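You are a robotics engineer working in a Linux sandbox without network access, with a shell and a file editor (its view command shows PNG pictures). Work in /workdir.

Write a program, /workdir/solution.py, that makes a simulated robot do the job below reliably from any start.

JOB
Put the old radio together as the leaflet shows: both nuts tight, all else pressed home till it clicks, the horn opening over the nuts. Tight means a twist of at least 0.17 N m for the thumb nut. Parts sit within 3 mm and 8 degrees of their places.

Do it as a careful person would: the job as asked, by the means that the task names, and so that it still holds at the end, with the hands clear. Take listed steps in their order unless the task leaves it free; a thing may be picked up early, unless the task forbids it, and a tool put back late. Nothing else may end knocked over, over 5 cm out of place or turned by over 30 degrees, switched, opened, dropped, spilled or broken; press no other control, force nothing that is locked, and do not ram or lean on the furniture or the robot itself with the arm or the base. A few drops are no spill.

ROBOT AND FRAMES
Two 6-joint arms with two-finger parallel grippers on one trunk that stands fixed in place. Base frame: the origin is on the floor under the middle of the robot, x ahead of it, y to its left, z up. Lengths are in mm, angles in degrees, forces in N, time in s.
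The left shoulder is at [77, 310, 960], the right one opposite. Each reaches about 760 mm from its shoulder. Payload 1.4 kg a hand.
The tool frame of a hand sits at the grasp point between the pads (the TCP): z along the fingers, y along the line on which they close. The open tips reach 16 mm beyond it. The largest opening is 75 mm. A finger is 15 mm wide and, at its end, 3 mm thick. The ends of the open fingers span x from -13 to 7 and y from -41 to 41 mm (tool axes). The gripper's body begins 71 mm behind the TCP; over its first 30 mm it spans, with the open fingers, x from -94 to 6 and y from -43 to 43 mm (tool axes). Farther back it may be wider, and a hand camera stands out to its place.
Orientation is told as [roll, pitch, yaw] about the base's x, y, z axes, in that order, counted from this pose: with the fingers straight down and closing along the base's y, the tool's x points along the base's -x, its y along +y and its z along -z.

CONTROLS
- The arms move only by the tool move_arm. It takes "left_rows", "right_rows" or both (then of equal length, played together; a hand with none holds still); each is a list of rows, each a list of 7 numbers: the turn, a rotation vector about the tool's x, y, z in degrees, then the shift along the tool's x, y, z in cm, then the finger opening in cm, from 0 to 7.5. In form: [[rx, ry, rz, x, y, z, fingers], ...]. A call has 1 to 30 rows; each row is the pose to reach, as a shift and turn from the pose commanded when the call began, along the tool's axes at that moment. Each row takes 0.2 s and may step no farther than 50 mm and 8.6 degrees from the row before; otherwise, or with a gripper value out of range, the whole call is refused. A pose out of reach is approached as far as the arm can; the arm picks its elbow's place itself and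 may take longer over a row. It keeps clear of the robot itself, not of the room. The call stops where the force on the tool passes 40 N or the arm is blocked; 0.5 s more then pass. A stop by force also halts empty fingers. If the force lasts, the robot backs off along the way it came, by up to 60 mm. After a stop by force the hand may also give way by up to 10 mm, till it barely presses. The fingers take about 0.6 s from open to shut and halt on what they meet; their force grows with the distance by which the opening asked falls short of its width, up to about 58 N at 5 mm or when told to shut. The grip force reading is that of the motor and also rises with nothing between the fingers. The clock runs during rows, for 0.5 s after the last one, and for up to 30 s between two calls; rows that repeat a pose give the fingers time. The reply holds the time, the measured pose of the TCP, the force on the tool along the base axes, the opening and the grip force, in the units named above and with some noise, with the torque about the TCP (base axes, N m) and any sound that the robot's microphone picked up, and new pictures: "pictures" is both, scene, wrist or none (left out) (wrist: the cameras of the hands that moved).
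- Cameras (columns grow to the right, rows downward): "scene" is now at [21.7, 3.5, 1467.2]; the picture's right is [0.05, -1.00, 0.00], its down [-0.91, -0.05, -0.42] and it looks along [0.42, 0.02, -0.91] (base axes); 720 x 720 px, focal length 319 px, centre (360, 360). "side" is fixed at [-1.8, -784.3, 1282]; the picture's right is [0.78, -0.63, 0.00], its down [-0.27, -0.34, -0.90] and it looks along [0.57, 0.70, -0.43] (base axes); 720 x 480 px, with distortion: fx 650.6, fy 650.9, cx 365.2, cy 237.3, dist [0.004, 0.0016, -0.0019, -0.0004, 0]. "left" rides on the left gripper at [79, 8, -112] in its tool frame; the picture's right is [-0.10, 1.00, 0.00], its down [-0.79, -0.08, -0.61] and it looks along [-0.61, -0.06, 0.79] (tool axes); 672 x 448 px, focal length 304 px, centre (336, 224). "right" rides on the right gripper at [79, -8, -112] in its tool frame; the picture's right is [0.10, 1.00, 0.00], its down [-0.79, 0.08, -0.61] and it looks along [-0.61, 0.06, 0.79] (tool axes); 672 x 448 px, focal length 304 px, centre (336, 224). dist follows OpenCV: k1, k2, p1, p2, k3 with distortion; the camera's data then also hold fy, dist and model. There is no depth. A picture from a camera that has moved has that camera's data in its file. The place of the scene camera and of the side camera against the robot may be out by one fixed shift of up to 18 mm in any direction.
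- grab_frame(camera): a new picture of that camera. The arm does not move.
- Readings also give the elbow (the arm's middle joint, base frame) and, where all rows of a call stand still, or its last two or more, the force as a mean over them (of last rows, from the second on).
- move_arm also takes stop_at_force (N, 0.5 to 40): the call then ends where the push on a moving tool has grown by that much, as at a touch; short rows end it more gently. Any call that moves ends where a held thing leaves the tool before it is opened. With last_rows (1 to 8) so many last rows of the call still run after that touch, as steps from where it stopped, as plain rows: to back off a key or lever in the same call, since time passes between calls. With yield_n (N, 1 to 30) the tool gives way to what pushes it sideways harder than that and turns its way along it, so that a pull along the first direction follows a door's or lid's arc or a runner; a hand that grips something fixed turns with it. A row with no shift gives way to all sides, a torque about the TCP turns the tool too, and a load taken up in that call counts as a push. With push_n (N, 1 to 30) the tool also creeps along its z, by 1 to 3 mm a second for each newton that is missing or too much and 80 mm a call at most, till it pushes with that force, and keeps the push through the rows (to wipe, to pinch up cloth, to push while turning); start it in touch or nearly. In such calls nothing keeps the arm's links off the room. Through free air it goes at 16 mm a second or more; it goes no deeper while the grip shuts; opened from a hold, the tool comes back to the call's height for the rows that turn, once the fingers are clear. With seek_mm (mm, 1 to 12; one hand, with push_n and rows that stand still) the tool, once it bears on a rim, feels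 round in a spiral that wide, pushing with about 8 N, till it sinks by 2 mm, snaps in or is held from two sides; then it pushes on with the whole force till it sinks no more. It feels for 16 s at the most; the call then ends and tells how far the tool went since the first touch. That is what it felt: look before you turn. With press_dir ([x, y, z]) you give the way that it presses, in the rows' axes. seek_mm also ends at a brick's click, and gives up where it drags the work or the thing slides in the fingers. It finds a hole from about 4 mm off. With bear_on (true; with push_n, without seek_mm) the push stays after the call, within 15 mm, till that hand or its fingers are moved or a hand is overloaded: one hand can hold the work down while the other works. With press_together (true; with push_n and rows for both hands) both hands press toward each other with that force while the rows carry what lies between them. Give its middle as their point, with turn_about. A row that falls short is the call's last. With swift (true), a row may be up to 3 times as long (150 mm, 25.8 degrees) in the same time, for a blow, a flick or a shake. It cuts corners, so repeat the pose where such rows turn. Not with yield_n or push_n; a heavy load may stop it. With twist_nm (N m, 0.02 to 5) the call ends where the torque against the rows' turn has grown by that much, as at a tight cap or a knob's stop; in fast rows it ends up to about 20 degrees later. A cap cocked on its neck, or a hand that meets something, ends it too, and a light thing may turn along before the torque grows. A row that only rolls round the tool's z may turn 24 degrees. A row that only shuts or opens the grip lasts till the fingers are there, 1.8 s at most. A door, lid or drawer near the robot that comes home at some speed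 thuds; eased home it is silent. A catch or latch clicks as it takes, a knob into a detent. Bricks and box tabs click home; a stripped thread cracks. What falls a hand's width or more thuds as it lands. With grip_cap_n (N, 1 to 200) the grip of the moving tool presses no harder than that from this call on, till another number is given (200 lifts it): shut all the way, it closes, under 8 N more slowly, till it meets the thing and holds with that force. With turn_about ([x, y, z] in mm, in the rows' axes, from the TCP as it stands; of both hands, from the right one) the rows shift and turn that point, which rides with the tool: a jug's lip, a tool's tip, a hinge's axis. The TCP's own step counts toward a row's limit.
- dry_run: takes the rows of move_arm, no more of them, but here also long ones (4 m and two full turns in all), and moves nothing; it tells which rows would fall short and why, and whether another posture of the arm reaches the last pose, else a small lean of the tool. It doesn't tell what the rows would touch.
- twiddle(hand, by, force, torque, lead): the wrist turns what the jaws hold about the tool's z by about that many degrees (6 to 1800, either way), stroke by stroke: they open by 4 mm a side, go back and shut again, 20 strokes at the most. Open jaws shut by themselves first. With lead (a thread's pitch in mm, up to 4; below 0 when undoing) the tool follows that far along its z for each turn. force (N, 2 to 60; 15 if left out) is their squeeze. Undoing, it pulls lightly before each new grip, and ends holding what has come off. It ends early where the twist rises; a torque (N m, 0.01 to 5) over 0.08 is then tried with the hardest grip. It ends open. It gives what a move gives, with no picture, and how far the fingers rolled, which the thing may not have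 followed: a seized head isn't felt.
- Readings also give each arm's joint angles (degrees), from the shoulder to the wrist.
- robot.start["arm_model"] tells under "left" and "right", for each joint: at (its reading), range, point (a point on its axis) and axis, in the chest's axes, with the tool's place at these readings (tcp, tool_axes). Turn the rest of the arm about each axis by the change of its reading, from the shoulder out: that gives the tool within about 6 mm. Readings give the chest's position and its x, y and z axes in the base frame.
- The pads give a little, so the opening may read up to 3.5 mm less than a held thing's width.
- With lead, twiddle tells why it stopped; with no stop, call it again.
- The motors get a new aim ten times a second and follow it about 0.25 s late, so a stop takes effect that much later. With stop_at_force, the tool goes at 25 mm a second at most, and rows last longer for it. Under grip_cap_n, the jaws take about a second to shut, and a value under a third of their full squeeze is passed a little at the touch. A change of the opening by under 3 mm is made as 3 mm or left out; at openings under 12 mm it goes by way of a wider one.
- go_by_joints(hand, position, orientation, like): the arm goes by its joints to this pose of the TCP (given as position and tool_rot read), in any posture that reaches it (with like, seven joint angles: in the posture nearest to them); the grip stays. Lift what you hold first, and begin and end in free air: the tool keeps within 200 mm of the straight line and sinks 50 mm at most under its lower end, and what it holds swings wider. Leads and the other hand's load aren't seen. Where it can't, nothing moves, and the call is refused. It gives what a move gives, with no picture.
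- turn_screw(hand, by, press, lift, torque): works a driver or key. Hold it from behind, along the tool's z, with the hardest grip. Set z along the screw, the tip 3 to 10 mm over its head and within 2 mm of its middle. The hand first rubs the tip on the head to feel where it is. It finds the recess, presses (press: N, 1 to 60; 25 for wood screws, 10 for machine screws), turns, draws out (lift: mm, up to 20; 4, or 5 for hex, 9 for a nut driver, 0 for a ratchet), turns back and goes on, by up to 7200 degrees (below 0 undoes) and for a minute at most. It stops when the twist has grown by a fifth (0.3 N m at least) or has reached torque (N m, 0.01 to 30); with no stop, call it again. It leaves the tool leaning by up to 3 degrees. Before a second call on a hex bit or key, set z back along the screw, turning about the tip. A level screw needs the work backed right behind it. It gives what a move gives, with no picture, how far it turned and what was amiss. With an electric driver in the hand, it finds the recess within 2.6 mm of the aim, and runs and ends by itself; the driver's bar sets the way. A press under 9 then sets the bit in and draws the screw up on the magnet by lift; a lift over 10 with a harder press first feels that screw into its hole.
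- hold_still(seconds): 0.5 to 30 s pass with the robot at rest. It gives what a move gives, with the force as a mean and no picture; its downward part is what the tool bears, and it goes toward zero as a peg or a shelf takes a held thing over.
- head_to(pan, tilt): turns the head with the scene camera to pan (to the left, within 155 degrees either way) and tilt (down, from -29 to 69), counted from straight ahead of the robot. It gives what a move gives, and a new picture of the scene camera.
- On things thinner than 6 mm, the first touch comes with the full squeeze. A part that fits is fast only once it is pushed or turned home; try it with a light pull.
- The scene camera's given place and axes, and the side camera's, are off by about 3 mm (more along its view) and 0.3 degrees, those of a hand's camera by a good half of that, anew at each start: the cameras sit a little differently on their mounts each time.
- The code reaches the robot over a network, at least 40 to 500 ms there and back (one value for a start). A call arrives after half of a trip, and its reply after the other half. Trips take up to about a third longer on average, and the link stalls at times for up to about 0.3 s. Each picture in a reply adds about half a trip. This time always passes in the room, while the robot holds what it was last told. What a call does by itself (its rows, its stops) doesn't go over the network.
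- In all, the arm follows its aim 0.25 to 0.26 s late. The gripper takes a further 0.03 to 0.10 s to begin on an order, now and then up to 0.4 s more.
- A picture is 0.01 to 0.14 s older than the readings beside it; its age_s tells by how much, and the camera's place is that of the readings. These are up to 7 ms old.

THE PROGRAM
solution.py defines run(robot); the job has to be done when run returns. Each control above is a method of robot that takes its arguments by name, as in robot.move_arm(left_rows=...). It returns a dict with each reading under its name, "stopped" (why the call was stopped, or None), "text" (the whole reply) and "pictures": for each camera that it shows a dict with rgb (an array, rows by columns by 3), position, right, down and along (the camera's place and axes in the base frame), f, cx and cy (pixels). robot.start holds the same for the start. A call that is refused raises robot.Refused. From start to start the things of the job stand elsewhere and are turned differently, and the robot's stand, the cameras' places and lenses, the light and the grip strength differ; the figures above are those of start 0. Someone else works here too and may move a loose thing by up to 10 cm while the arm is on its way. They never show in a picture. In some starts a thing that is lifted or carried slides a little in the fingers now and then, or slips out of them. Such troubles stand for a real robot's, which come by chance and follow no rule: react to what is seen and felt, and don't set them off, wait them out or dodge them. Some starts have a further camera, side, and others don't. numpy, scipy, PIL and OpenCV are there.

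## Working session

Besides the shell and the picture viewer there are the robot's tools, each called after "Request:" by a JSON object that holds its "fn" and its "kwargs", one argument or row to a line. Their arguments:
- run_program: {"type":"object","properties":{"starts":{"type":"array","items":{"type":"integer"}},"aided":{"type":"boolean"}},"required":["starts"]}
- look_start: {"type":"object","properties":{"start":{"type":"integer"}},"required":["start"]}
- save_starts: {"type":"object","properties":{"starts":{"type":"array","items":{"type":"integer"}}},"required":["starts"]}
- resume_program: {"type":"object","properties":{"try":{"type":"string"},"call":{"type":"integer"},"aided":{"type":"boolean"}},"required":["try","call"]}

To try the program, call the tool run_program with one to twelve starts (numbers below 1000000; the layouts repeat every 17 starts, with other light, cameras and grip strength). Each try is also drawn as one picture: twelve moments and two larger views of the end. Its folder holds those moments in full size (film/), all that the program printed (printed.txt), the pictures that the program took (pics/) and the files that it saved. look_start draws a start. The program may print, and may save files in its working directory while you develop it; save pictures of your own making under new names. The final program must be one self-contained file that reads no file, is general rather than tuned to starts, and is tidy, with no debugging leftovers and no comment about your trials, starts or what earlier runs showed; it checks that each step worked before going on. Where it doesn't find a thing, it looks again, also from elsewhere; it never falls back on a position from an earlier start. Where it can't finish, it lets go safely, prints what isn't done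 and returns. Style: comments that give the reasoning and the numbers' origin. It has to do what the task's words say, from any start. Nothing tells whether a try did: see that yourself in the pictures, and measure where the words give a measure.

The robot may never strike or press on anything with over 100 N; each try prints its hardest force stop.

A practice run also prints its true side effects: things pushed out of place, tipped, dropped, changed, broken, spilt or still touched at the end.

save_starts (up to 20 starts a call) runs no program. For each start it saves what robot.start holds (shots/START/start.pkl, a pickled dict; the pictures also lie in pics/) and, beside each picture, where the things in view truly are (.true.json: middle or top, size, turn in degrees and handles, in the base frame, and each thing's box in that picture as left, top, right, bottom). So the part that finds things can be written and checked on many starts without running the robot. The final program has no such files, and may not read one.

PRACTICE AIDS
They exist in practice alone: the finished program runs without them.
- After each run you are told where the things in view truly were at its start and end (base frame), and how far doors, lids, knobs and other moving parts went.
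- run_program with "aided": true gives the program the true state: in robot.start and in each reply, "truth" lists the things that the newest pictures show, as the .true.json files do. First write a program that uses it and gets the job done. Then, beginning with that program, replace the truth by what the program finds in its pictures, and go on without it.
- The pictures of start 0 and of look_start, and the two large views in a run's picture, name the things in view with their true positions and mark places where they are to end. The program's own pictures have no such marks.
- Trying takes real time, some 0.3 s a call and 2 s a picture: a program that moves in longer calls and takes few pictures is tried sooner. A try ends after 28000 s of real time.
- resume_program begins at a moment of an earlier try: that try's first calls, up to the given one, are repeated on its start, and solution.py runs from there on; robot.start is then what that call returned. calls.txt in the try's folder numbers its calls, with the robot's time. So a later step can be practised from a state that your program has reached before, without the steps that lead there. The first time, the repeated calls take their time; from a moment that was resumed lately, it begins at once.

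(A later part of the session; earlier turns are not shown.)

```bash
cd /workdir && sed -n 380,720p src/g_work.py
```

```text
        # The neck and the bell's rim tell how it leans.
        whole = sum(shown(carry(arm.part, points)).mean(1)
                    for points in (HORN.shape.hoops[::3, :3], HORN.shape.creases[::9, :3]))
        costs = (6 * (~clear).mean(1) + 1.5 * (2 - whole) + np.linalg.norm(eyes - at, axis=1) / 150
                 + np.abs(angle(eyes - at, Z) - 55) / 25)
        # Depth comes from the angle between the two.
        pairs = (costs[:, None] + costs + np.abs(views[:, None] - views).max(2) / 100
                 + 60 / (1 + np.minimum(angle(eyes[:, None] - at, eyes - at), 60)))
        pair = list(np.unravel_index(pairs.argmin(), pairs.shape))
        TRACE("posts", len(views), pairs.min(), (eyes - at)[pair].tolist(), clear[pair].mean(1), whole[pair])
        return list(views[pair])

    def find_place(self, view, arm, place):
        """The cabinet's pose as this hand sees it at a part's place. It may have been nudged."""
        self.near = copy.copy(self.bench)
        self.near.cabinet = self.bench.find_socket(view, arm, place[:3, 3])
        if self.near.cabinet is None:
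            raise Setback("its place is not to be seen")
        return self.near.cabinet

    def sight(self, arm, place, touching=False):
        """The poses of the held part's seat and of that part, as a camera sees them together."""
        bench, other = self.bench, self.planner.other(arm)
        arm.mind_load()
        if arm.held.kind is not HORN:
            view = bench.look(arm) if touching else self.check_hold(arm)
            return self.find_place(view, arm, place) @ place, arm.part
        # The horn's bell hides plug and socket from the hand that holds it.
        socket, views = carry(bench.cabinet, (*place[:2, 3], 0)), []
        self.posts, other.gap = self.posts[::-1] or self.watch_posts(arm, socket), 75
        for post in self.posts:
            if np.abs(other.q - post).max() > 2:
                self.go(other, post)
            view = bench.look(other)
            view.hide_balls(*arm.balls(arm.q, arm.opening))
            cabinet = self.find_place(bench.without(view, arm), other, place)
            view = bench.without(view, other, HORN.shape, shift(socket + 5 * Z - HORN.shape.middle))
            view.T = bench.cabinet @ inv(cabinet) @ view.T
            views.append(view)
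        part = bench.find_horn(views, arm)
        if part is None:
            raise Setback("its plug is not to be seen")
        self.near = bench
        return bench.cabinet @ place, part

    def line_up(self, arm, place, rim):
        """Brings the held part just over its place. Gives that place as the hand sees it."""
        for _ in range(4):
            seat, part = self.sight(arm, place)
            arm.grip = inv(arm.tool()) @ part
            if arm.held.kind.round:
                # Only its axis matters, so the hand need not turn about that.
                seat = pose(swing(part[:3, 2], seat[:3, 2])[:3, :3] @ part[:3, :3], seat[:3, 3])
            elif arm.held.kind is HORN:
                # Its plug is round, and 2 of the 8 degrees allowed spare the arm 10 mm of reach.
                seat = seat @ turn(Z, np.clip(turn_of(inv(seat) @ part)[2], -2, 2))
            miss = inv(shift((rim + HOVER) * Z) @ seat) @ part
            TRACE("line up", arm, miss, inv(self.bench.cabinet @ place) @ seat)
            q = arm.joints(shift(np.outer((0, rim), Z)) @ seat @ inv(arm.grip))
            if self.near.clearance(*arm.balls(q, arm.opening)).min() < -4:
                raise Setback("it sits so in the fingers that they would hit the radio")
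            near = np.linalg.norm(miss[:3, 3] * (1, 1, 0.5)) < 3.5
            if near and np.linalg.norm(turn_of(miss)) < 2:
                break
            self.dip(arm, seat, rim, (0, 0), 0)
        return seat

    def depth(self, arm, place, rim):
        """How far past the rim a camera sees the held part; 0 if it has gone down beside it."""
        seat, part = self.sight(arm, place, touching=True)
        arm.grip, (*aside, height) = inv(arm.tool()) @ part, (part - seat)[:3, 3]
        TRACE("seen", (part - seat)[:3, 3] - rim * Z)
        return (rim - height) * (np.linalg.norm(aside) < 4.5 and height > -4.5)

    def plug_in(self, arm, place, rim, gently):
        """Gets the held part into its hole or onto its pins and presses it down."""
        # On the rim a part seems up to 2.6 mm low, and a valve meets its springs 3 to 5 mm down.
        # The link has no click to vouch for it, but drops all of its 11 mm.
        least = 6.5 if arm.held.kind is LINK else 2.9
        for spot in SPOTS:
            # A miss may shift it in the fingers, so it is lined up anew each time.
            seat = self.line_up(arm, place, rim)
            TRACE("lined up", self, arm, seat, np.any(spot))
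            self.dip(arm, seat, rim, spot, PLUNGE)
            TRACE("dip", arm, seat, rim, spot)
            x, y, z = arm.part[:3, 3]
            arm.bear(pose(seat[:3, :3], (x, y, max(seat[2, 3], z - 5))), 2.5)
            TRACE("light", arm, seat, rim, spot)
            # Even on the rim the readings sink by 2 to 5 mm as the arm gives, so a camera decides.
            if self.depth(arm, place, rim) > least or "snap" in arm.heard:
                self.press_home(arm, pose(seat[:3, :3], [*arm.part[:2, 3], seat[2, 3]]), gently)
                if gently or "snap" in arm.heard or self.depth(arm, place, rim) > least:
                    return
            self.dip(arm, seat, rim, (0, 0), 0)
        raise Setback("it did not find its hole")

    @staticmethod
    def press_home(arm, seat, gently):
        """Pushes with 5 N, or harder and harder till it clicks; the task names up to 30 N."""
        aim, upright = seat, seat @ inv(arm.grip)
        for force in range(5, 6 if gently else 36, 2):
            if "snap" in arm.heard or not arm.bear(aim, force):
                break
            TRACE("push", arm, seat, force)
            # It clicks only if it stands within 2 or 3 degrees of upright. So the hand gives way
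            # to the couple on it, and makes up for drifting sideways as the wrist winds up.
            seat = turn(arm.couple(force), 1, seat[:3, 3]) @ seat
            drift = (arm.strained - upright)[:3, 3] * (1, 1, 0)
            aim = pose(seat[:3, :3], aim[:3, 3] - 0.7 * drift)
        for force in (3, 0):
            arm.bear(seat, force)
        TRACE("push", arm, seat, 0)

    def stroke(self, arm, thing, nut, grip):
        """The tool's poses, degree by degree, that turn a nut as far clockwise as there is room."""
        tools = nut @ turn(Z, -np.arange(181)) @ grip
        q = arm.joints(tools[::5])
        free = (arm.slack(q) > -1) & (self.near.clearance(*arm.balls(q, 25), thing) > -1)
        # Whole eighths of a turn, so that the fingers meet its flats again.
        span = 5 * (np.argmin(np.r_[free, False]) - 1) // 45 * 45
        if span < 45:
            raise Setback("the hand has no room to turn it")
        return tools[:span + 1]

    def start_nut(self, arm, place, rim):
        """Sets the held nut on its stud and turns it till the thread has taken it."""
        for spot in SPOTS[:9]:
            seat = self.line_up(arm, place, rim)
            TRACE("lined up", self, arm, seat, np.any(spot))
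            self.dip(arm, seat, rim, spot, 3)
            nut = pose(seat[:3, :3], arm.part[:3, 3])
            tools = self.stroke(arm, arm.held, nut, inv(arm.grip))
            arm.bear(nut, 4.5)
            TRACE("push", arm, seat, 4.5)
            path = arm.paced(arm.joints(tools), 0.9)
            for rows in np.array_split(path, 2):
                arm.aim = rows[-1]
                arm.play(arm.wound(rows, -4.5 * Z))
            TRACE("push", arm, seat, "turned", len(tools))
            if self.holds_fast(arm):
                return len(tools)
            arm.travel(arm.joints(shift(10 * Z) @ tools[::-1]), 0.9)
        raise Setback("it does not take to its thread")

    @staticmethod
    def holds_fast(arm):
        """Tries the held part with a light pull. If that does not lift it, the hand goes back."""
        before = arm.tool()
        for pull in (6, 10):
            arm.travel(arm.joints(line(arm.tool(), shift(pull * Z) @ before, 4)), 0.3, free=False)
            TRACE("push", arm, before @ arm.grip, "pulled", (arm.tool() - before)[2, 3])
            # The arm gives by half of the way, or a little more. In free air 3 N read at the most,
            # and the joints' play may swallow 4 mm.
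            rise, drag = (arm.tool() - before)[2, 3], -arm.force[2]
            if drag > 4 or rise < (0.6 * pull if drag > 2 else pull - 4):
                arm.travel(arm.joints(line(arm.tool(), before, 4)), 0.3, free=False)
                return True
        return False

    @staticmethod
    def wring(arm, tools, slow):
        """Turns a nut along a stroke, the first `slow` degrees step by step.

        Gives how far it went and whether it is tight.
        """
        path, at = arm.joints(tools), 0
        while at < len(path) - 1:
            if at < slow:
                at = min(at + 3, len(path) - 1)
                arm.follow(path[[at, at]], free=False)
            elif arm.travel(path[at:], free=False, twist_nm=0.15):
                at = len(path) - 1
            else:
                at = max(at, arm.nearest(tools))
                slow = at + 15
            TRACE("wring", at, arm, arm.torque, arm.reply[arm.name + "_ft_force"], arm.reply[arm.name + "_grasp_force"], arm.heard)
            if arm.torque[2] > TIGHT:
                return at, True
        return at, False

    def tighten(self, move):
        """Runs a nut down its stud, stroke by stroke, till two grips in a row find it tight."""
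        bench, arm, thing = self.bench, move.arm, move.thing
        place = inv(bench.cabinet) @ move.end
        grip, width = NUT.grips[move.grip], NUT.widths[move.grip]
        arm.gap, phase, tight = width + RELEASE + 2, 0, 0
        self.go(arm, arm.joints(shift(LIFT * Z) @ move.end @ grip))
        for k in range(70):
            if k % 3 == 0 or phase:
                cabinet = self.find_place(bench.look(arm), arm, place)
            nut = shift(max(THREAD - thing.turned / 360, 0) * Z) @ cabinet @ place
            tools = self.stroke(arm, thing, nut, grip)
            arm.straight(shift(14 * Z) @ tools[phase], tools[phase], speed=0.4)
            arm.fingers(0)
            TRACE("regrip", k, arm, inv(bench.cabinet) @ cabinet, arm.reply[arm.name + "_ft_force"])
            gripped, empty = abs(arm.opening - width) < 4, arm.opening < 4
            went, felt = self.wring(arm, tools[phase:], 15 * bool(tight)) if gripped else (0, False)
            thing.turned, phase = thing.turned + went, (phase + went) % 45
            tight = felt * (1 + tight * (went < 20))
            arm.fingers(width + RELEASE + 2)
            self.edge_along(arm, 14 * Z)
            TRACE("nut", self, arm, thing, tight)
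            if not gripped:
                thing.place = None if empty else thing.place
                raise Setback("the fingers did not close on it as they should")
            # Before it has made its six turns, the torque more likely comes of a brushing finger.
            if tight >= (2 if thing.turned > 0.85 * 360 * THREAD else 5):
                return
            back = shift(14 * Z) @ tools[:arm.nearest(tools) + 1]
            arm.travel(arm.joints(back[::-1]), 2.2, swift=True)
        raise Setback("it does not get tight")

    def fit_in(self, move, seated):
        """Sets the held part in its place, unless it is `seated` there already, and lets go.

        Tells whether it is home, or has yet to be turned or pressed in another grip.
        """
        bench, arm, thing, kind = self.bench, move.arm, move.thing, move.thing.kind
        place, rim = inv(bench.cabinet) @ move.end, DEPTHS[bench.things.index(thing)]
        tool = move.end @ kind.grips[move.grip]
        tippy = kind is HORN and not seated and tipping(arm, move.end, tool) > TIPPY
        gently = kind in (LINK, NUT) or tippy
        arm.heard, self.posts = "", []
        if seated:
            self.press_home(arm, arm.taken[0], gently)
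        else:
            self.lift(arm)
            self.go(arm, arm.joints(shift((rim + 14) * Z) @ tool))
            if kind is NUT:
                thing.turned = self.start_nut(arm, place, rim)
            else:
                self.plug_in(arm, place, rim, gently)
        home = kind is LINK or kind is not NUT and "snap" in arm.heard
        # Round the horn there is room, and a finger that brushed it now would tip it.
        room, back = (ROOM, STAND_OFF) if kind is HORN else (RELEASE, 30)
        self.let_go(arm, room)
        thing.lost, thing.place = None, place
        self.edge_along(arm, back * (Z if kind is NUT else -arm.tool()[:3, 2]))
        TRACE("fitted", self, arm, thing)
        if home or gently:
            return home
        # Another grip may press it home. If that has failed too, it is taken out once more.
        if seated:
            thing.T, thing.known, thing.place = move.end, move.end, None
        raise Setback("it did not click")

    def stands_true(self, thing):
        """Whether a part that was left loose in its socket still stands within 5 degrees."""
        place, seat = thing.place, self.bench.cabinet @ thing.place
        thing.T, thing.known, thing.place = seat, seat, None
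        if self.inspect(thing) and np.linalg.norm(turn_of(inv(seat) @ thing.T)) < 5:
            thing.T, thing.known, thing.place = None, None, place
        TRACE("stands", inv(seat) @ (seat if thing.T is None else thing.T))
        return thing.place is not None

    def choose(self, thing, shunned):
        """The next move: of the thing itself, or of a neighbour that lies in its way."""
        planner, own = self.planner, shunned[thing.kind]
        if thing.place is not None:
            move = planner.seated_move(thing, own)
        else:
            moves = (planner.next_move(other, shunned[other.kind], thing)
                     for other in planner.hindrances(thing))
            move = next(filter(None, moves), None) or planner.next_move(thing, own)
        if move is None:
            # What seems to be in the way may be a mistake.
            self.survey(afresh=True)
            raise Setback("no hand can take it as it lies")
        return move

    def mount(self, thing):
        """Gets one part from wherever it lies into its place. Tells whether that worked."""
        shunned, setbacks = {kind: np.zeros((2, len(kind.grips))) for kind in PARTS}, 0
        just_laid = False
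        for _ in range(3 * PATIENCE):
            move = None
            try:
                self.recover()
                seated = thing.place is not None
                if seated and thing.kind is HORN:
                    seated = self.stands_true(thing)
                if not seated:
                    self.locate(thing, just_laid)
                elif setbacks:
                    self.survey()
                move, just_laid = self.choose(thing, shunned), False
                if seated and thing.kind is NUT:
                    self.tighten(move)
                    return True
                self.grasp(move)
                if not move.final:
                    self.lift(move.arm)
                    self.lay_down(move.arm, move.end, move.end @ move.thing.kind.grips[move.grip])
                    just_laid = True
                    continue
                if self.fit_in(move, seated):
                    return True
            except TROUBLES as setback:
                print(f"{thing.kind.name}: {setback}")
                TRACE("SETBACK", setback)
                blame = 0.25 if isinstance(setback, Mishap) else 1 if move else 3
                setbacks, just_laid = setbacks + blame, False
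                if setbacks > PATIENCE:
                    break
                if move:
                    # The next try is to differ from this one.
                    hand, kind = self.arms.index(move.arm), move.thing.kind
                    shunned[kind][hand] += 1.5 * blame * kind.likeness(move.grip)
        return False

    def stand_down(self):
        """Leaves both hands empty and clear of the table."""
        for _ in range(3):
            try:
                self.recover()
                for arm in self.arms:
                    self.park(arm)
                return
            except TROUBLES as setback:
                print(f"drawing back: {setback}")
                TRACE("SETBACK", setback)


def run(robot):
    worker, done = Worker(robot), 0
    try:
        worker.get_ready()
    except TROUBLES as setback:
        print(setback)
    else:
        # The leaflet's order is kept, so a part that fails ends the work.
        while done < len(PARTS) and worker.mount(worker.bench.things[done]):
            done += 1
    if worker.bench.cabinet is not None:
        worker.stand_down()
    left = ", ".join(kind.name for kind in PARTS[done:])
    print(f"Not fitted: {left}." if left else "The radio is put together.")
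```

```bash
cd /workdir && cat src/b_models.py; cat dev/t9.py
```

```text
# ---------------------------------------------------------------------------------------------
# The radio. Its sizes were measured in hand-camera pictures.
# The cabinet's frame lies in the middle of its panel: x toward the valves, y toward the coils.
# A part's frame lies at the end that goes in first, with z along the way that it comes out.
# ---------------------------------------------------------------------------------------------

PANEL_HEIGHT = 64
VALVE_SOCKETS = [(42, 135), (42, 75), (42, 15), (42, -45)]
HORN_SOCKET = (40, -122)
COIL_SOCKETS = [(-42, 140), (-42, 92)]
DIALS = [(-42, 35), (-42, -30)]
STUDS = [(-42, -88.4), (-42, -146.4)]


def cabinet_shape():
    shape = Shape(2).block((-80, -170, -12), (80, 170, 0), PANEL)
    shape.block((-84, -174, -54), (84, 174, -12), BROWN, edged=False)
    shape.block((-89, -179, -PANEL_HEIGHT), (89, 179, -54), BROWN, edged=False)
    for at, colour in zip(VALVE_SOCKETS, (RED, WHITE, BRASS, WHITE)):
        shape.ring((*at, 0), 13.6, 21.2, colour)
    shape.ring((*HORN_SOCKET, 0), 21, 26.2, BRASS)
    for ((x, y), colour), pin in itertools.product(zip(COIL_SOCKETS, (GREEN, BLUE)), (-9, 9)):
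        shape.ring((x + pin, y, 0), 2.7, 7.6, colour)
    for at, radius, colour in zip(DIALS, (22.1, 14.2), (BROWN, CREAM)):
        shape.ring((*at, 0), 0, radius, colour)
    for at in DIALS:
        shape.lathe([(0, 0, BRASS), (3, 0, BRASS), (3, 12, BRASS), (0, 13, BRASS)], shift((*at, 0)))
    stud = [(0, 0), (7, 0), (7, 2.8), (5.8, 4), (3, 4), (3, 14.3), (0, 15)]
    for at in STUDS:
        shape.lathe([(r, z, BRASS) for r, z in stud], shift((*at, 0)))
    return shape.done()


def holder_shape():
    """Its top is hardly lighter than the table, so its shaded sides and its holes must tell."""
    shape = Shape(2).block((-35, -60, 0), (35, 60, 20), PINE)
    for skin in shape.skin:
        skin[skin[:, 2] < 19, 3] = BROWN
    for x, y in grid((-9, 9), (-29, 29)):
        shape.ring((x, y, 20), 0, 3, BROWN)
    return shape.done()


def link_shape():
    shape = Shape().block((-38, -8.9, 0), (38, 8.9, 2), BRASS)
    shape.block((-7.9, -6.9, 2), (7.9, 6.9, 17.6), BLACK, rounded=1.5)
    return shape.ring((-29, 0, 2), 0, 4, BLACK).ring((29, 0, 2), 0, 4, BLACK).done()


def nut_shape():
    return Shape().lathe([(0, 0, BLACK), (3, 0, BRASS), (8, 0, BRASS), (8, 5, BRASS),
                          (12.4, 5, BRASS), (12.4, 17, BRASS), (3, 17, BLACK),
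                          (0, 17, BLACK)]).done()


def knob_shape(skirt, colour):
    return Shape().lathe([(0, 0, colour), (skirt, 0, colour), (skirt, 2.7, colour),
                          (12.4, 3.5, colour), (12.4, 20.3, colour), (11, 23, colour),
                          (7, 23, BRASS), (0, 23, BRASS)]).done()


def valve_shape(colour):
    bulb = [(12.3, 22.4), (16.5, 40), (16.5, 57.6), (10.8, 69.3), (10.8, 81.5), (7, 86.2), (0, 87)]
    return Shape().lathe([(0, 0, BLACK), (12.8, 0, BLACK), (12.8, 22.3, colour)]
                         + [(r, z, colour) for r, z in bulb]).done()


def coil_shape(colour):
    shape = Shape().block((-8, -16, 11.5), (8, 16, 27.4), BLACK, rounded=1.5)
    shape.lathe([(14, -7, colour), (25.5, -7, colour), (25.5, 7, colour), (14, 7, colour)],
                shift((0, 0, 51)) @ turn(Y, 90))
    for y in (-9, 9):
        shape.lathe([(0, 0, BRASS), (1.4, 0.6, BRASS), (2, 2, BRASS), (2, 12.5, BRASS),
                     (0, 12.5, BRASS)], shift((0, y, 0)))
    return shape.done()


def horn_shape():
    """The bell opens along x."""
    shape = Shape(2).lathe([(0, 0, BRASS), (19.8, 0, BRASS), (19.8, 27.2, BRASS), (0, 27.2, BRASS)])
    shape.pipe([(x, 0, z, r) for x, z, r in [
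        (0, 27, 6.7), (0, 52, 7.2), (-1.4, 59, 7.4), (-5.4, 65, 7.5), (-33.9, 94.3, 8.4),
        (-38.2, 100.7, 8.7), (-39.6, 108, 9), (-39.6, 138.9, 10.4), (-37.3, 146, 10.7),
        (-31, 149.9, 11), (-26.6, 150.4, 11.3)]], BLACK)
    flare = [(0, -30), (9, -30), (11.3, -26.6), (13.6, -6), (19.4, 9), (26.3, 22), (38.3, 32.6)]
    rim = [(53.2, 40.1), (55.7, 40.1), (55.7, 42.7)]
    bell = [(r, z, BLACK) for r, z in flare] + [(r, z, BRASS) for r, z in rim]
    bell += [(53.2, 42.7, BLACK), (0, 42.7, BLACK)]
    return shape.lathe(bell, shift(150.4 * Z) @ turn(Y, 90)).done()


def pinches(width, middle, closing, in_tool=(0, 0, 4), cost=0.0):
    """The grips that close along `closing` on the part's point `middle`, from every side.

    That point comes to lie at `in_tool`. Each row: the tool's pose in the part, width, cost.
    """
    frame = shift(middle) @ swing(Y, unit(np.array(closing) + [1e-6, 0, 0]))
    tools = frame @ turn(Y, np.arange(0, 360, 10)) @ shift(-np.array(in_tool))
    return [(T, width, cost) for T in tools]


def around(axis, start, degrees):
    return [carry(turn(axis, d), start) for d in degrees]


class Kind:
    """A sort of part: its shape, how it may lie on the table and how it may be gripped.

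    fold:  how many turns about its z leave it looking the same (24 stands for round).
    downs: for each way that it may lie, roughly which of its directions points down. The first
           so many are `usual` and it may be laid down so; the others come only from a fall.
    """

    def __init__(self, name, shape, colour, fold, downs, grips=(), usual=1):
        self.name, self.shape, self.colour, self.round = name, shape, colour, fold == 24
        self.spins, self.usual = turn(Z, np.arange(fold) * 360 / fold), usual
        # The share of its edges that a true fit finds at the least. Chrome shows few of its own,
        # and a coil's ring makes up half of them whichever way its base points.
        self.least = {CHROME: 0.38, GREEN: 0.62, BLUE: 0.62}.get(colour, 0.5)
        # Against a neighbour it may lean any way: 36 directions are at most 20 degrees from any.
        up = np.linspace(-0.97, 0.97, 7 if self.round else 36)
        ways = carry(turn(Z, 137.5 * np.arange(len(up))) @ turn(Y, np.degrees(np.arccos(up))), Z)
        self.leans = [self.posed(swing(way, -Z)) for way in ways]
        faces = ConvexHull(shape.points).equations
        self.rests = []
        for down in downs:
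            # It settles on the face of its hull that lies that way from its middle.
            depth = -(faces[:, :3] @ shape.middle + faces[:, 3])
            face = np.argmax(faces[:, :3] @ np.array(down, float) / depth)
            self.rests.append(self.posed(swing(unit(faces[face, :3] + [1e-6, 0, 0]), -Z)))
        if grips:
            self.grips, self.widths, self.costs = map(np.array, zip(*grips))

    def posed(self, turned):
        """Its pose when it is turned so and touches a table at the origin."""
        T = turned @ shift(-self.shape.middle)
        return shift(-carry(T, self.shape.points)[:, 2].min() * Z) @ T

    def likeness(self, grip):
        """How like this one each of its grips is. 20 mm or 25 degrees off leave a third."""
        off = inv(self.grips[grip]) @ self.grips
        return np.exp(-np.linalg.norm(off[:, :3, 3], axis=1) / 20
                      - np.linalg.norm(turn_of(off), axis=1) / 25)

    def lying(self, at, step, rests=None):
        """Its poses on the table at `at`, turned in steps of so many degrees."""
        poses = []
        for rest in self.rests if rests is None else rests:
            span = 360 / len(self.spins) if abs(rest[2, 2]) > 0.99 else 360
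            poses += list(shift(at) @ turn(Z, np.arange(0, span, step)) @ rest)
        return np.array(poses)


# Low parts are taken with the fingertips, so that these stay 3 mm clear of what lies below.
# Grips that cost 6 are for a part that has fallen on its side or its head.
TIPS, VERY_TIPS = (2, 0, 9), (2, 0, 12)


def valve_kind(name, colour):
    # Its ends are too short to forgive a miss of some mm.
    grips = (pinches(33, (0, 0, 49), Y) + pinches(21.6, (0, 0, 77), Y, TIPS, 3.0)
             + pinches(25.6, (0, 0, 11), Y, TIPS, 2.0))
    return Kind(name, valve_shape(colour), colour, 24, [(1, 0, -0.5), -Z], grips, 2)


def knob_kind(name, skirt, colour):
    grips = pinches(24.8, (0, 0, 14), Y, TIPS) + pinches(2 * skirt, (0, 0, 1.4), Y, TIPS, 6.0)
    return Kind(name, knob_shape(skirt, colour), colour, 24, [-Z, Z, X], grips)


def coil_kind(name, colour):
    grips = pinches(16, (0, 0, 21), X, TIPS, 0.5) + pinches(14, (0, 0, 70), X, cost=0.5)
    grips += pinches(32, (0, 0, 19), Y, VERY_TIPS, 0.5) + pinches(32, (0, 0, 14), Y, VERY_TIPS, 1.0)
    for slant in (-40, -20, 0, 20, 40):
        grips += pinches(51, (0, 0, 51), carry(turn(X, slant), Y), VERY_TIPS, abs(slant) / 60)
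    # With one finger in the ring the hand may stand any way round, which helps in a corner.
    for out in around(X, Z, range(-110, 111, 10)):
        grips += pinches(14, 51 * Z + 18.5 * out, out, VERY_TIPS, 2.5)
    return Kind(name, coil_shape(colour), colour, 2, [X, Y], grips)


def horn_kind():
    grips = []
    for closing in around(Z, Y, range(0, 360, 15)):
        grips += pinches(14, (0, 0, 44), closing, (-2, 0, 2))
        grips += pinches(15.8, (-17, 0, 77), carry(turn(Y, -45), closing), (-2, 0, 2), 0.5)
        grips += pinches(19.3, (-40, 0, 122), closing, (-4, 0, -2), 1.0)
        grips += pinches(22.5, (-31, 0, 148), carry(turn(Y, 70), closing), (-2, 0, 2), 1.0)
        grips += pinches(26, (-19, 0, 150), carry(turn(Y, 90), closing), (-2, 0, 2), 2.5)
    downs = [(1, 0, 0.4), (-0.03, 0, -1), (1, 0, -0.5), Y, -Y]
    return Kind("horn", horn_shape(), BLACK, 1, downs, grips, 3)


CABINET = cabinet_shape()
HOLDER = Kind("coil holder", holder_shape(), BROWN, 2, [-Z])
LINK = Kind("link", link_shape(), BRASS, 2, [-Z, Y, Z],
            pinches(13.8, (0, 0, 12.5), Y, TIPS) + pinches(15.8, (0, 0, 12.5), X, TIPS)
            + pinches(15.8, (0, 0, 12), X, VERY_TIPS, 6.0) + pinches(17.8, (0, 0, 1), Y, TIPS, 6.0)
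            + pinches(17.6, (0, 0, 8.8), Z, VERY_TIPS, 6.0))
NUT = Kind("thumb nut", nut_shape(), BRASS, 24, [-Z, Z, (1, 0, 0.1), (1, 0, -1)],
           pinches(24.8, (0, 0, 12), Y, (1, 0, 9)) + pinches(24.8, (0, 0, 8.5), Y, VERY_TIPS, 6.0))
BROWN_KNOB, CREAM_KNOB = knob_kind("brown knob", 24, BROWN), knob_kind("cream knob", 16, CREAM)
RED_VALVE, GOLD_VALVE = valve_kind("red valve", RED), valve_kind("gold valve", BRASS)
SILVER_VALVE = valve_kind("silver valve", CHROME)
GREEN_COIL, BLUE_COIL = coil_kind("green coil", GREEN), coil_kind("blue coil", BLUE)
HORN = horn_kind()
PARTS = [LINK, NUT, NUT, BROWN_KNOB, CREAM_KNOB, RED_VALVE, SILVER_VALVE, GOLD_VALVE, SILVER_VALVE,
         GREEN_COIL, BLUE_COIL, HORN]


# Where each of these goes, in the leaflet's order: its socket, how far above the panel its lower
# end sits when home and when it first meets rim or pin, and its turn about the upright.
SEATS = ([(np.mean(STUDS, 0), 4, 15, 90)] + [(at, 6, 16, 0) for at in STUDS]
         + [(at, 0, 13, 0) for at in DIALS] + [(at, -11.5, 0, 0) for at in VALVE_SOCKETS]
         + [(at, -11.5, 0, 90) for at in COIL_SOCKETS] + [(HORN_SOCKET, -11.5, 0, 180)])
DEPTHS = [meets - home for _, home, meets, _ in SEATS]
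SEATS = [shift((*at, home)) @ turn(Z, degrees) for at, home, _, degrees in SEATS]
import os;os.environ['OMP_NUM_THREADS']='1';os.environ['OPENBLAS_NUM_THREADS']='1'
exec(open('/workdir/dev/lib.py').read());exec(open('/workdir/dev/replay.py').read());from par import pmap
LAST=[]
def TRACE(*a): LAST[:]=a
print({k.name:len(k.grips) for k in PARTS})
B=pickle.load(open('dev/benches.pkl','rb'));TR={d:t for d,p,t in scenes()}
def tilt(T): return angle(T[:3,2],-Z)*(1 if T[2,0]<0 else -1)
ONLY=[int(x) for x in os.environ.get('ONLY','').split()]
def one(d):
    b=Bench();b.cabinet,b.table,b.wall,b.rim,Ts=B[d];b.wall-=10
    cab,TT=truth_poses(TR[d]);off=b.cabinet@inv(cab)
    for th,T,T2 in zip(b.things,Ts,TT): th.T=T if th.kind not in (HOLDER,) else off@T2
    arms=[Arm(_R,'left'),Arm(_R,'right')]
    for a in arms: a.errors[8]=b.table-740
    P=Planner(b,arms);s=d[-8:]+' cab %s\n'%b.cabinet[:2,3]
    for n,(th,seat) in enumerate(zip(b.things,SEATS)):
        if not ONLY or n in ONLY:
          s+='  %-12s'%th.kind.name
          for k in range(5):
            t0=time.time();m=None
            for o in P.hindrances(th): m=m or P.next_move(o,0,th)
            m=m or P.next_move(th,0);dt=time.time()-t0
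            if m is None:
                s+=' NONE take %.1f fit %.1f'%(P.on_table(th,th.T).costs.min(),P.at_seat(th,b.cabinet@seat).costs.min());break
            G=m.thing.kind.grips[m.grip]
            s+=' [%s%s w%.0f %+.0f>%+.0f c%.1f(%.1f,%.1f)%s %.0fs]'%('' if m.thing is th else m.thing.kind.name+' ',m.arm.name[0].upper(),m.thing.kind.widths[m.grip],tilt(m.start@G),tilt(m.end@G),*LAST[4:7],' STAND' if not m.final and m.end[2,2]>.9 and m.thing.kind.shape.high[2]>50 else '',dt)
            m.thing.T=m.end
            if m.final and th.kind is HORN: s+=' g%d d%.0f'%(m.grip,tipping(m.arm,m.end,m.end@G))
            if m.final and th.kind is HORN and tipping(m.arm,m.end,m.end@G)>TIPPY:
                th.T=None;th.place=seat;m=P.seated_move(th,0);s+=' then %s g%d z%.0f %+.0f c%.1f'%(m.arm.name[0],m.grip,th.kind.grips[m.grip][2,3],tilt(m.end@th.kind.grips[m.grip]),LAST[4]) if m else ' then NONE';break
            if m.final: break
          s+='\n'
        th.T=None;th.place=seat
    print(s,end='',flush=True)
pmap(one,[d for d in B if len(sys.argv)==1 or d[-2:] in sys.argv[1:]])
```

```bash
cd /workdir && cat dev/lib.py dev/replay.py dev/par.py | head -120; nproc; cat dev/t42.py | head -50
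```

```text
import sys,glob,pickle,time,os
sys.path.insert(0,'/workdir/dev')
def TRACE(*a): pass
for _f in sorted(glob.glob('/workdir/src/[a-y]_*.py')): exec(compile(open(_f).read(),_f,'exec'))
np.set_printoptions(precision=2,suppress=True,linewidth=170)
def loadlog(d):
    L=pickle.load(open(d+'/log.pkl','rb'))
    for e in L:
        for c,p in e['pics'].items(): p['path']=d+'/'+p['file']
    return L
def withrgb(p): return dict(p,rgb=cv2.imread(p['path'])[:,:,::-1].copy())
def tile(ims,cols,out='/workdir/v/a.png'):
    H=max(i.shape[0] for i in ims);W=max(i.shape[1] for i in ims)
    ims=[cv2.copyMakeBorder(np.ascontiguousarray(i),0,H-i.shape[0],0,W-i.shape[1],0) for i in ims]
    while len(ims)%cols: ims.append(ims[0]*0)
    cv2.imwrite(out,np.vstack([np.hstack(ims[i:i+cols]) for i in range(0,len(ims),cols)])[:,:,::-1])
def overlay(view,items,pad=12,size=(400,300),flip=False,rgb=None):
    im=np.clip(view.rgb,0,255).astype(np.uint8) if rgb is None else rgb
    im=im.copy();im[view.free==0]=im[view.free==0]*.75+(0,0,30)
    U=[view.project(carry(T,s.edges(carry(inv(T),view.eye))[0]))[0] for s,T in items];uv=np.vstack(U)
    lo=np.clip(uv.min(0)-pad,0,np.array(im.shape[1::-1])-20).astype(int);hi=np.maximum(uv.max(0)+pad,lo+20).astype(int);im=im[lo[1]:hi[1],lo[0]:hi[0]]
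    k=min(size[0]/im.shape[1],size[1]/im.shape[0]);im=cv2.resize(im,None,fx=k,fy=k,interpolation=cv2.INTER_CUBIC)
    for a in np.round((uv-lo+.5)*k-.5).astype(int):
        if 0<=a[0]<im.shape[1] and 0<=a[1]<im.shape[0]: im[a[1]:a[1]+1+(k>3),a[0]:a[0]+1+(k>3)]=(0,255,255)
    return im[::-1,::-1] if flip else im
def scenes():
    for d in sorted(glob.glob('/workdir/runs/00[467]_*')):
        L=loadlog(d)
        if len(L)>3: yield d,withrgb(L[3]['pics']['scene']),L[0]['truth']
KINDS=PARTS+[HOLDER]
def truth_poses(truth):
    """cabinet pose and the part poses (in the order of KINDS) from a full truth list"""
    c=truth[0];cab=shift(np.array(c['centre'])+[0,0,25])@turn(Z,c['yaw']+90);out=[]
    assert len(truth)==14
    for k,t in zip(KINDS,truth[1:]):
        n=t['name'];y=t['yaw'];tilt=t['tilt']
        R={'brass link':turn(Z,y),'radio valve':turn(Z,y+90)@turn(X,-tilt),'tuning coil':turn(Z,y)@turn(Y,tilt),'speaker horn':turn(Z,y-90)@turn(Y,tilt),'coil holder':turn(Z,y+90)}.get(n,pose())
        out.append(shift(t['centre'])@R@shift(-k.shape.middle))
    return cab,out
"""old hand pictures with calibrated poses"""
import re,json
def layout_truth():
    return {int(d[-2:])%17:t for d,p,t in scenes()}
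class _R: start={h+k:v for h in('left','right') for k,v in(('_tool_rot',[0,0,0]),('_position',[300,0,1000]))}
def replay(d):
    S=pickle.load(open(d+'/state_ready.pkl','rb'));b=Bench();vars(b).update(S['bench'])
    for t,(T,place) in zip(b.things,S['things']): t.T=T
    files=[f for f in sorted(glob.glob(d+'/pics/*.json')) if not os.path.basename(f).startswith('000') and 'scene' not in f]
    reply={};out=[];k=len(files)-len(re.findall(r"=== \d+ grab_frame {'camera': '(?:left|right)",open(d+'/replies.txt').read()))
    for block in open(d+'/replies.txt').read().split('=== ')[1:]:
        head,*lines=block.split('\n');n=int(head.split()[0])
        for l in lines:
            m=re.match(r'((?:left|right)_(?:position|tool_rot|finger_gap)): (.*)',l)
            if m: reply[m[1]]=json.loads(m[2])
        if 'grab_frame' in head and 'scene' not in head:
            h='left' if 'left' in head else 'right';p=json.load(open(files[k]));assert h in files[k];p['path']=files[k][:-4]+'png';k+=1
            out.append((n,h,dict(reply),p))
    return b,S,out
def arm_of(S,h,reply,p):
    a=Arm(_R,h);a.errors=S['arms'][h=='right']['errors'];a.wood=S['arms'][h=='right']['wood'];a.reply=reply;a.picture=lambda:withrgb(p);return a
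import multiprocessing as _mp
def pmap(f,L):
    with _mp.get_context('fork').Pool(2) as p: return p.map(f,L,1)
2
"""per final move: dips needed"""
exec(open('/workdir/dev/lib.py').read())
import re,collections
K={k.name:k for k in PARTS};R=collections.defaultdict(list)
for d in sorted(sum([glob.glob(p) for p in sys.argv[1:]],[])):
    cur=None
    for l in open(d+'/log.txt'):
        m=re.match(r'\s*[\d.]+ PLAN (.*) ([LR]) grip (\d+) at (\[.*?\]) z (\[.*?\]).*(final|spare)',l)
        if m: cur=dict(k=m[1],at=np.array(m[4][1:-1].split(),float),z=np.array(eval(m[5])),n=0,d=d[5:8]+d[14:],eye=None,res='') if m[6]=='final' else None
        if cur is None: continue
        if 'lined up' in l:
            if cur['n']==0: R[cur['k']].append(cur);cur['eye']=np.array(re.search(r'eye \[(.*?)\]',l)[1].split(),float);cur['tilt']=l.split('tilt')[1].split()[0]
            cur['n']+=1
        if 'SETBACK' in l: cur['res']=l.split('SETBACK')[1].strip()[:22];cur=None
for k,rs in R.items():
    print(k)
    rs.sort(key=lambda r:angle(r['eye'],Z))
    print('   ',' | '.join('%.0f° t%s h%.0f n%d%s'%(angle(r['eye'],Z),r['tilt'],r['at'][2],r['n'],' !'+r['res'] if r['res'] else '') for r in rs))
```

```bash
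cd /workdir && cat src/d_arm.py
```

```text
# ---------------------------------------------------------------------------------------------
# The arms. Joints: swing, shoulder, elbow, wrist pitch, wrist yaw, roll. The lengths and
# ranges are those of robot.start["arm_model"].
# ---------------------------------------------------------------------------------------------

UPPER_ARM, FOREARM, WRIST, HAND = 264.0, np.array([245.0, 0, 60]), 74.0, np.array([44, 0, 166.3])
FINGERS_DOWN = np.diag([-1.0, 1, -1, 1])
STRETCHED = np.degrees(np.arctan2(FOREARM[2], FOREARM[0]))
# Besides the ranges: the elbow grows sluggish within 12 degrees of straight, and near a wrist
# yaw of 90 the pitch and the roll fall into one line.
JOINTS_LOW = np.array([-100, -86, STRETCHED + 12, -88, -78, -118])
JOINTS_HIGH = np.array([100, 116, 170, 88, 78, 118])
# How far each joint's friction lets the command stand off before it follows, in degrees.
JOINT_PLAY = np.array([0.05, 0.18, 0.18, 0.2, 0.24, 0.18])
# The joints as springs, in N m per degree: the turn of the command that a measured push takes.
STIFFNESS = np.radians([290, 290, 280, 10.5, 10.5, 10.5])


class Setback(Exception):
    """A step went wrong in a way that another try may mend."""


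class Mishap(Setback):
    """A setback that comes by chance, and so says little against the way that was tried."""


def about(axis, degrees):
    """turn() for one of the three axes, quick on large stacks."""
    i, j = (axis + 1) % 3, (axis + 2) % 3
    T = np.zeros(np.shape(degrees) + (4, 4))
    T[..., axis, axis] = T[..., 3, 3] = 1
    T[..., i, i] = T[..., j, j] = np.cos(np.radians(degrees))
    T[..., j, i] = np.sin(np.radians(degrees))
    T[..., i, j] = -T[..., j, i]
    return T


def finger_section(z):
    """A finger is a wedge: its extent along the tool's x, and its thickness, at this z."""
    return -1 - 0.85 * (16 - z), 7.0, np.interp(z, [-49, -18, 16], [25, 6, 3])


def hand_balls():
    """Balls that fill the shut hand and its camera: x, y, z in the tool's frame, the radius,
    and the share of the opening by which each moves along y."""
    balls = []
    for z in (14.5, 11, 7, 2, -4, -11, -18, -27, -38, -50, -62):
        back, front, thick = finger_section(z)
        r = thick / 2
        for x in spaced(back + r, front - r, max(4, (16 - z) / 3)):
            balls += [(x, side * r, z, r, side / 2) for side in (-1, 1)]
    balls += [(-88, side * 12, -64, 12, side / 2) for side in (-1, 1)]
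    balls += [(x, y, -83, 19, 0) for x, y in grid((-76, -54, -32, -10), (-25, 0, 25))]
    balls += [(x, y, z, 9, 0) for x, y, z in grid((-87, 1), (-36, 36), (-72, -94))]
    balls += [(-44, 0, -120, 38, 0), (-44, 0, -166, 50, 0), (10, 0, -130, 14, 0),
              (35, 0, -128, 14, 0), (60, 0, -125, 16, 0), (85, 0, -120, 29, 0)]
    return np.array(balls, float)


HAND_BALLS = hand_balls()


def hand_at(gap):
    return HAND_BALLS[:, :3] + np.multiply.outer(gap, np.outer(HAND_BALLS[:, 4], Y))


def hand_hulls(gap):
    """Convex pieces, in the tool's frame, of what the hand hides from its own camera."""
    def section(z, side):
        back, front, thick = finger_section(z)
        return grid((back, front), side * (gap / 2 + np.array([0, thick])), [z])

    return [grid((-94, 8), (-45, 45), (-66, -110))] + [
        np.vstack([section(z, side) for z in zs])
        for side in (-1, 1) for zs in ((16, -18), (-18, -49, -71))]


class Arm:
    """One arm. Joint angles are as the motors read them; tool poses are the calibrated ones."""

    def __init__(self, robot, name):
        self.robot, self.name, self.side = robot, name, 1 if name == "left" else -1
        self.base = np.array([60, 300 * self.side, 960.0])
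        self.parked = np.array([55 * self.side, 0, 90, 80, 0, 0.0])
        self.reply, self.gap = robot.start, 75.0
        # The joint angles last aimed at, and the command that was given for them.
        self.aim = self.command = self.q
        # Where the camera is meant to sit, from the task's figures.
        s = self.side
        axes = np.array([[-0.098 * s, 0.9952, 0], [-0.7868, -0.0773 * s, -0.6124],
                         [-0.6094, -0.0603 * s, 0.7906]]).T
        self.mount = rigid(pose(axes, (79, 7.7 * s, -112.3)))
        # Calibrated: joint offsets (6), the base's shift, the camera's shift and its turn.
        self.errors = np.zeros(15)
        # The table's colour in this camera; the thing in the hand, its pose in the tool as it was
        # taken or has slid to, and that pose as last seen.
        self.wood = self.held = self.anchor = self.grip = None
        # The poses of part and tool when it was taken, and the sounds since they were last asked.
        self.taken, self.heard = None, ""

    def links(self, q, errors=None):
        """The frames of the elbow, the wrist's pitch joint and the tool."""
        errors = self.errors if errors is None else errors
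        q = np.moveaxis(q + errors[:6], -1, 0)
        elbow = (shift(self.base + errors[6:9]) @ about(2, q[0]) @ shift(20 * X) @ about(1, q[1])
                 @ shift(UPPER_ARM * Z) @ about(1, q[2] - 90))
        wrist = elbow @ shift(FOREARM) @ about(1, q[3] - 90)
        return elbow, wrist, (wrist @ shift(-WRIST * Z) @ about(0, q[4]) @ FINGERS_DOWN
                              @ about(2, q[5]) @ shift(HAND))

    def tool(self, q=None, errors=None):
        return self.links(self.q if q is None else q, errors)[2]

    def camera(self, q, errors=None):
        errors = self.errors if errors is None else errors
        return self.tool(q, errors) @ shift(errors[9:12]) @ self.mount @ turn(errors[12:])

    def joints(self, T, errors=None):
        """The joint angles for tool poses; the elbow comes out near 0 for those out of reach."""
        errors = self.errors if errors is None else errors
        centre, x, z = carry(T, -HAND) - self.base - errors[6:9], T[..., :3, 0], T[..., :3, 2]
        swung = np.arctan2(centre[..., 1], centre[..., 0])
        out = np.stack([np.cos(swung), np.sin(swung), 0 * swung], -1)
        left = np.cross(Z, out)
        yaw = (z * left).sum(-1)
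        along = unit(z - left * yaw[..., None])
        ahead = (along * out).sum(-1)
        r, h = (centre * out).sum(-1) - 20 - WRIST * ahead, centre[..., 2] - WRIST * along[..., 2]
        fore = np.linalg.norm(FOREARM)
        cos = (r * r + h * h - UPPER_ARM ** 2 - fore ** 2) / (2 * UPPER_ARM * fore)
        bend = np.arccos(np.clip(cos, -1, 1))
        shoulder = (np.arctan2(r, h)
                    - np.arctan2(fore * np.sin(bend), UPPER_ARM + fore * np.cos(bend)))
        elbow = bend + np.radians(STRETCHED)
        pitch = np.arctan2(-along[..., 2], ahead) - shoulder - elbow + np.pi / 2
        x0 = np.cross(left, along)
        roll = np.arctan2((x * np.cross(z, x0)).sum(-1), (x * x0).sum(-1))
        return np.degrees(np.stack([swung, shoulder, elbow * (cos < 1), pitch,
                                    np.arcsin(np.clip(yaw, -1, 1)), roll], -1)) - errors[:6]

    def slack(self, q):
        """Degrees left to the nearest end of a range, as the joint reads and as it stands."""
        off = self.errors[:6]
        return np.minimum(q + np.minimum(off, 0) - JOINTS_LOW,
                          JOINTS_HIGH - q - np.maximum(off, 0)).min(-1)

    def balls(self, q, gap, loaded=False):
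        """Centres and radii of balls round hand, wrist, forearm and, if loaded, the held part."""
        elbow, wrist, tool = self.links(q)
        groups = [(carry(tool, hand_at(gap)), HAND_BALLS[:, 3]),
                  (carry(wrist, [(0, 0, 0), (45, 0, -30), (50, 0, -74)]), [55, 38, 38]),
                  (carry(elbow, [(110, 0, 60), (175, 0, 60)]), [48, 48])]
        if loaded:
            points = carry(self.grip, self.held.kind.shape.sparse)
            groups.append((carry(tool, points), np.ones(len(points))))
        return np.concatenate([g[0] for g in groups], -2), np.concatenate([g[1] for g in groups])

    @property
    def q(self):
        """The joints' readings, by way of the tool's pose, which is given more finely."""
        rot = Rotation.from_euler("xyz", self.reply[self.name + "_tool_rot"], degrees=True)
        read = pose(rot.as_matrix(), self.reply[self.name + "_position"]) @ FINGERS_DOWN
        return self.joints(read, np.zeros(15))

    @property
    def opening(self):
        return self.reply[self.name + "_finger_gap"]

    @property
    def force(self):
        return np.array(self.reply[self.name + "_ft_force"])

    @property
    def torque(self):
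        return np.array(self.reply[self.name + "_wrist_torque"])

    @property
    def away(self):
        return np.abs(self.q - self.parked).max() < 3

    @property
    def part(self):
        """The held part's pose."""
        return self.tool() @ self.grip

    @property
    def loaded(self):
        """No grip is narrower than 11 mm, and the pads give by 3.5 mm at most."""
        return self.held is not None and self.opening > 6

    def nearest(self, tools):
        """Which of these poses is turned most like the tool."""
        return np.linalg.norm(turn_of(inv(tools) @ self.tool()), axis=1).argmin()

    def mind_load(self):
        if self.held and not self.loaded:
            raise Mishap("it slipped out of the fingers")

    def play(self, commands, gaps=None, **options):
        """Gives the joints these commands, a row each. Tells whether the call ran through."""
        read = self.tool(np.vstack([self.command, commands]), np.zeros(15))
        moves = inv(read[0]) @ read[1:]
        gaps = np.clip(np.broadcast_to(self.gap if gaps is None else gaps, len(moves)), 0, 75)
        rows = np.c_[turn_of(moves), moves[:, :3, 3] / 10, gaps / 10]
        try:
            self.reply = self.robot.move_arm(**{self.name + "_rows": rows.tolist()}, **options)
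        except self.robot.Refused as refusal:
            self.aim = self.q
            raise Setback(f"a move was refused ({refusal})")
        self.gap, self.command = gaps[-1], commands[-1]
        self.heard += str(self.reply.get("heard", ""))
        # A stop, or a row out of reach, makes the measured pose the commanded one.
        if self.reply["stopped"] or "is now the measured" in self.reply["text"]:
            self.aim = self.command = self.q
        return not self.reply["stopped"]

    def led(self, path):
        """The commands that take the joints along a path: each leads its joint by its play."""
        lead, leads = np.clip(self.command - self.aim, -JOINT_PLAY, JOINT_PLAY), []
        for step in np.diff(np.vstack([self.aim, path]), axis=0):
            lead = np.clip(lead + 6 * step, -JOINT_PLAY, JOINT_PLAY)
            leads.append(lead)
        return path + leads

    def follow(self, path, free=True, **options):
        """Goes through these joint angles, a row each; `free` if it ends touching nothing."""
        # After a push the command may be more than a row away from where the joints stand.
        rows = int(self.effort(np.array([self.command, path[0]]))[0]) + 1
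        path = np.vstack([np.linspace(self.command, path[0], rows + 1)[1:], path[1:]])
        for first in range(0, len(path), 30):
            some = path[first:first + 30]
            commands, self.aim = self.led(some), some[-1]
            if not self.play(commands, **options):
                return False
        if free:
            self.allow_for_sag()
        return True

    def allow_for_sag(self):
        """In free air, what is still missing is sag. Booking the command as if it had been meant
        for where the arm has got to makes up for that from here on."""
        self.aim, self.command = self.q, self.command + self.q - self.aim

    def effort(self, path):
        """Each step in rows. One may take 50 mm and 8.6 degrees, less some room for the lead."""
        tools = self.tool(path)
        return np.max([np.linalg.norm(np.diff(tools[:, :3, 3], axis=0), axis=1) / 44,
                       np.linalg.norm(turn_of(inv(tools[:-1]) @ tools[1:]), axis=1) / 7.2,
                       np.abs(np.diff(path, axis=0)).max(1) / 8], 0)

    def paced(self, path, speed):
        """Rows along a closely sampled path that ease in and out, at a share of the top speed."""
        done = np.r_[0, np.cumsum(self.effort(path) / speed + 1e-9)]
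        steps = np.r_[0.5, np.ones(max(0, int(np.ceil(done[-1] - 1.3)))), 0.6, 0.2, 0]
        marks = np.cumsum(steps) / steps.sum() * done[-1]
        return np.array([np.interp(marks, done, column) for column in path.T]).T

    def travel(self, path, speed=1.0, **options):
        return self.follow(self.paced(np.vstack([self.command, path]), speed), **options)

    def reaching(self, tools):
        """The joint angles for a row of tool poses that starts nearby."""
        path = self.joints(tools)
        # The soft ends of the ranges lie some degrees inside the real ones.
        if self.slack(path).min() < min(-3, self.slack(self.q) - 1):
            raise Setback("the way is out of reach")
        return path

    def straight(self, *poses, speed=0.3, **options):
        ends = (self.tool(),) + poses
        tools = np.concatenate([line(A, B, 4, 2) for A, B in zip(ends, poses)])
        return self.travel(self.reaching(tools), speed, **options)

    def wound(self, q, force, point=(0, 0, 0)):
        """The command that pushes with this force (N, a vector) while the joints stand at q.

        A plain move downward would fold the soft wrist and shove the part sideways. So each joint
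        is wound up by just the torque that the force, through `point` of the tool, asks of it.
        """
        tools = self.tool(q[..., None, :] + np.vstack([np.zeros(6), 0.01 * np.eye(6)]))
        work = (carry(tools, point) * force[..., None, :]).sum(-1) / 1000
        return q + (work[..., 1:] - work[..., :1]) / np.radians(0.01) / STIFFNESS

    @property
    def thrust(self):
        """The way to push: down, or toward the horn's plug, as the horn would swivel otherwise."""
        return unit(self.part[:3, 3] - self.tool()[:3, 3]) if self.held.kind is HORN else -Z

    def bear(self, T, force):
        """Aims the held part at the pose T nearby and pushes it down."""
        self.aim = self.joints(T @ inv(self.grip))
        wound = np.clip(self.wound(self.aim, force * self.thrust, self.grip[:3, 3]),
                        JOINTS_LOW - (0, 0, 8, 0, 0, 0), JOINTS_HIGH)
        return self.play(self.paced(np.linspace(self.command, wound, 10), 0.5))

    @property
    def strained(self):
        """The tool's pose under a push: the gears give, unread, by 7 % of the lag."""
        return self.tool(self.q - 0.07 * (self.command - self.q))

    def couple(self, force):
        """The torque on the held part beyond that of this push. Readings are good to 0.15 N m."""
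        lever = (self.part[:3, 3] - self.tool()[:3, 3]) / 1000
        torque = self.torque + np.cross(lever, force * self.thrust)
        return torque - np.clip(torque, -0.15, 0.15)

    def fingers(self, gap, **options):
        self.play(np.tile(self.command, (2, 1)), gap, **options)

    def picture(self):
        return self.robot.grab_frame(camera=self.name)["pictures"][self.name]
```

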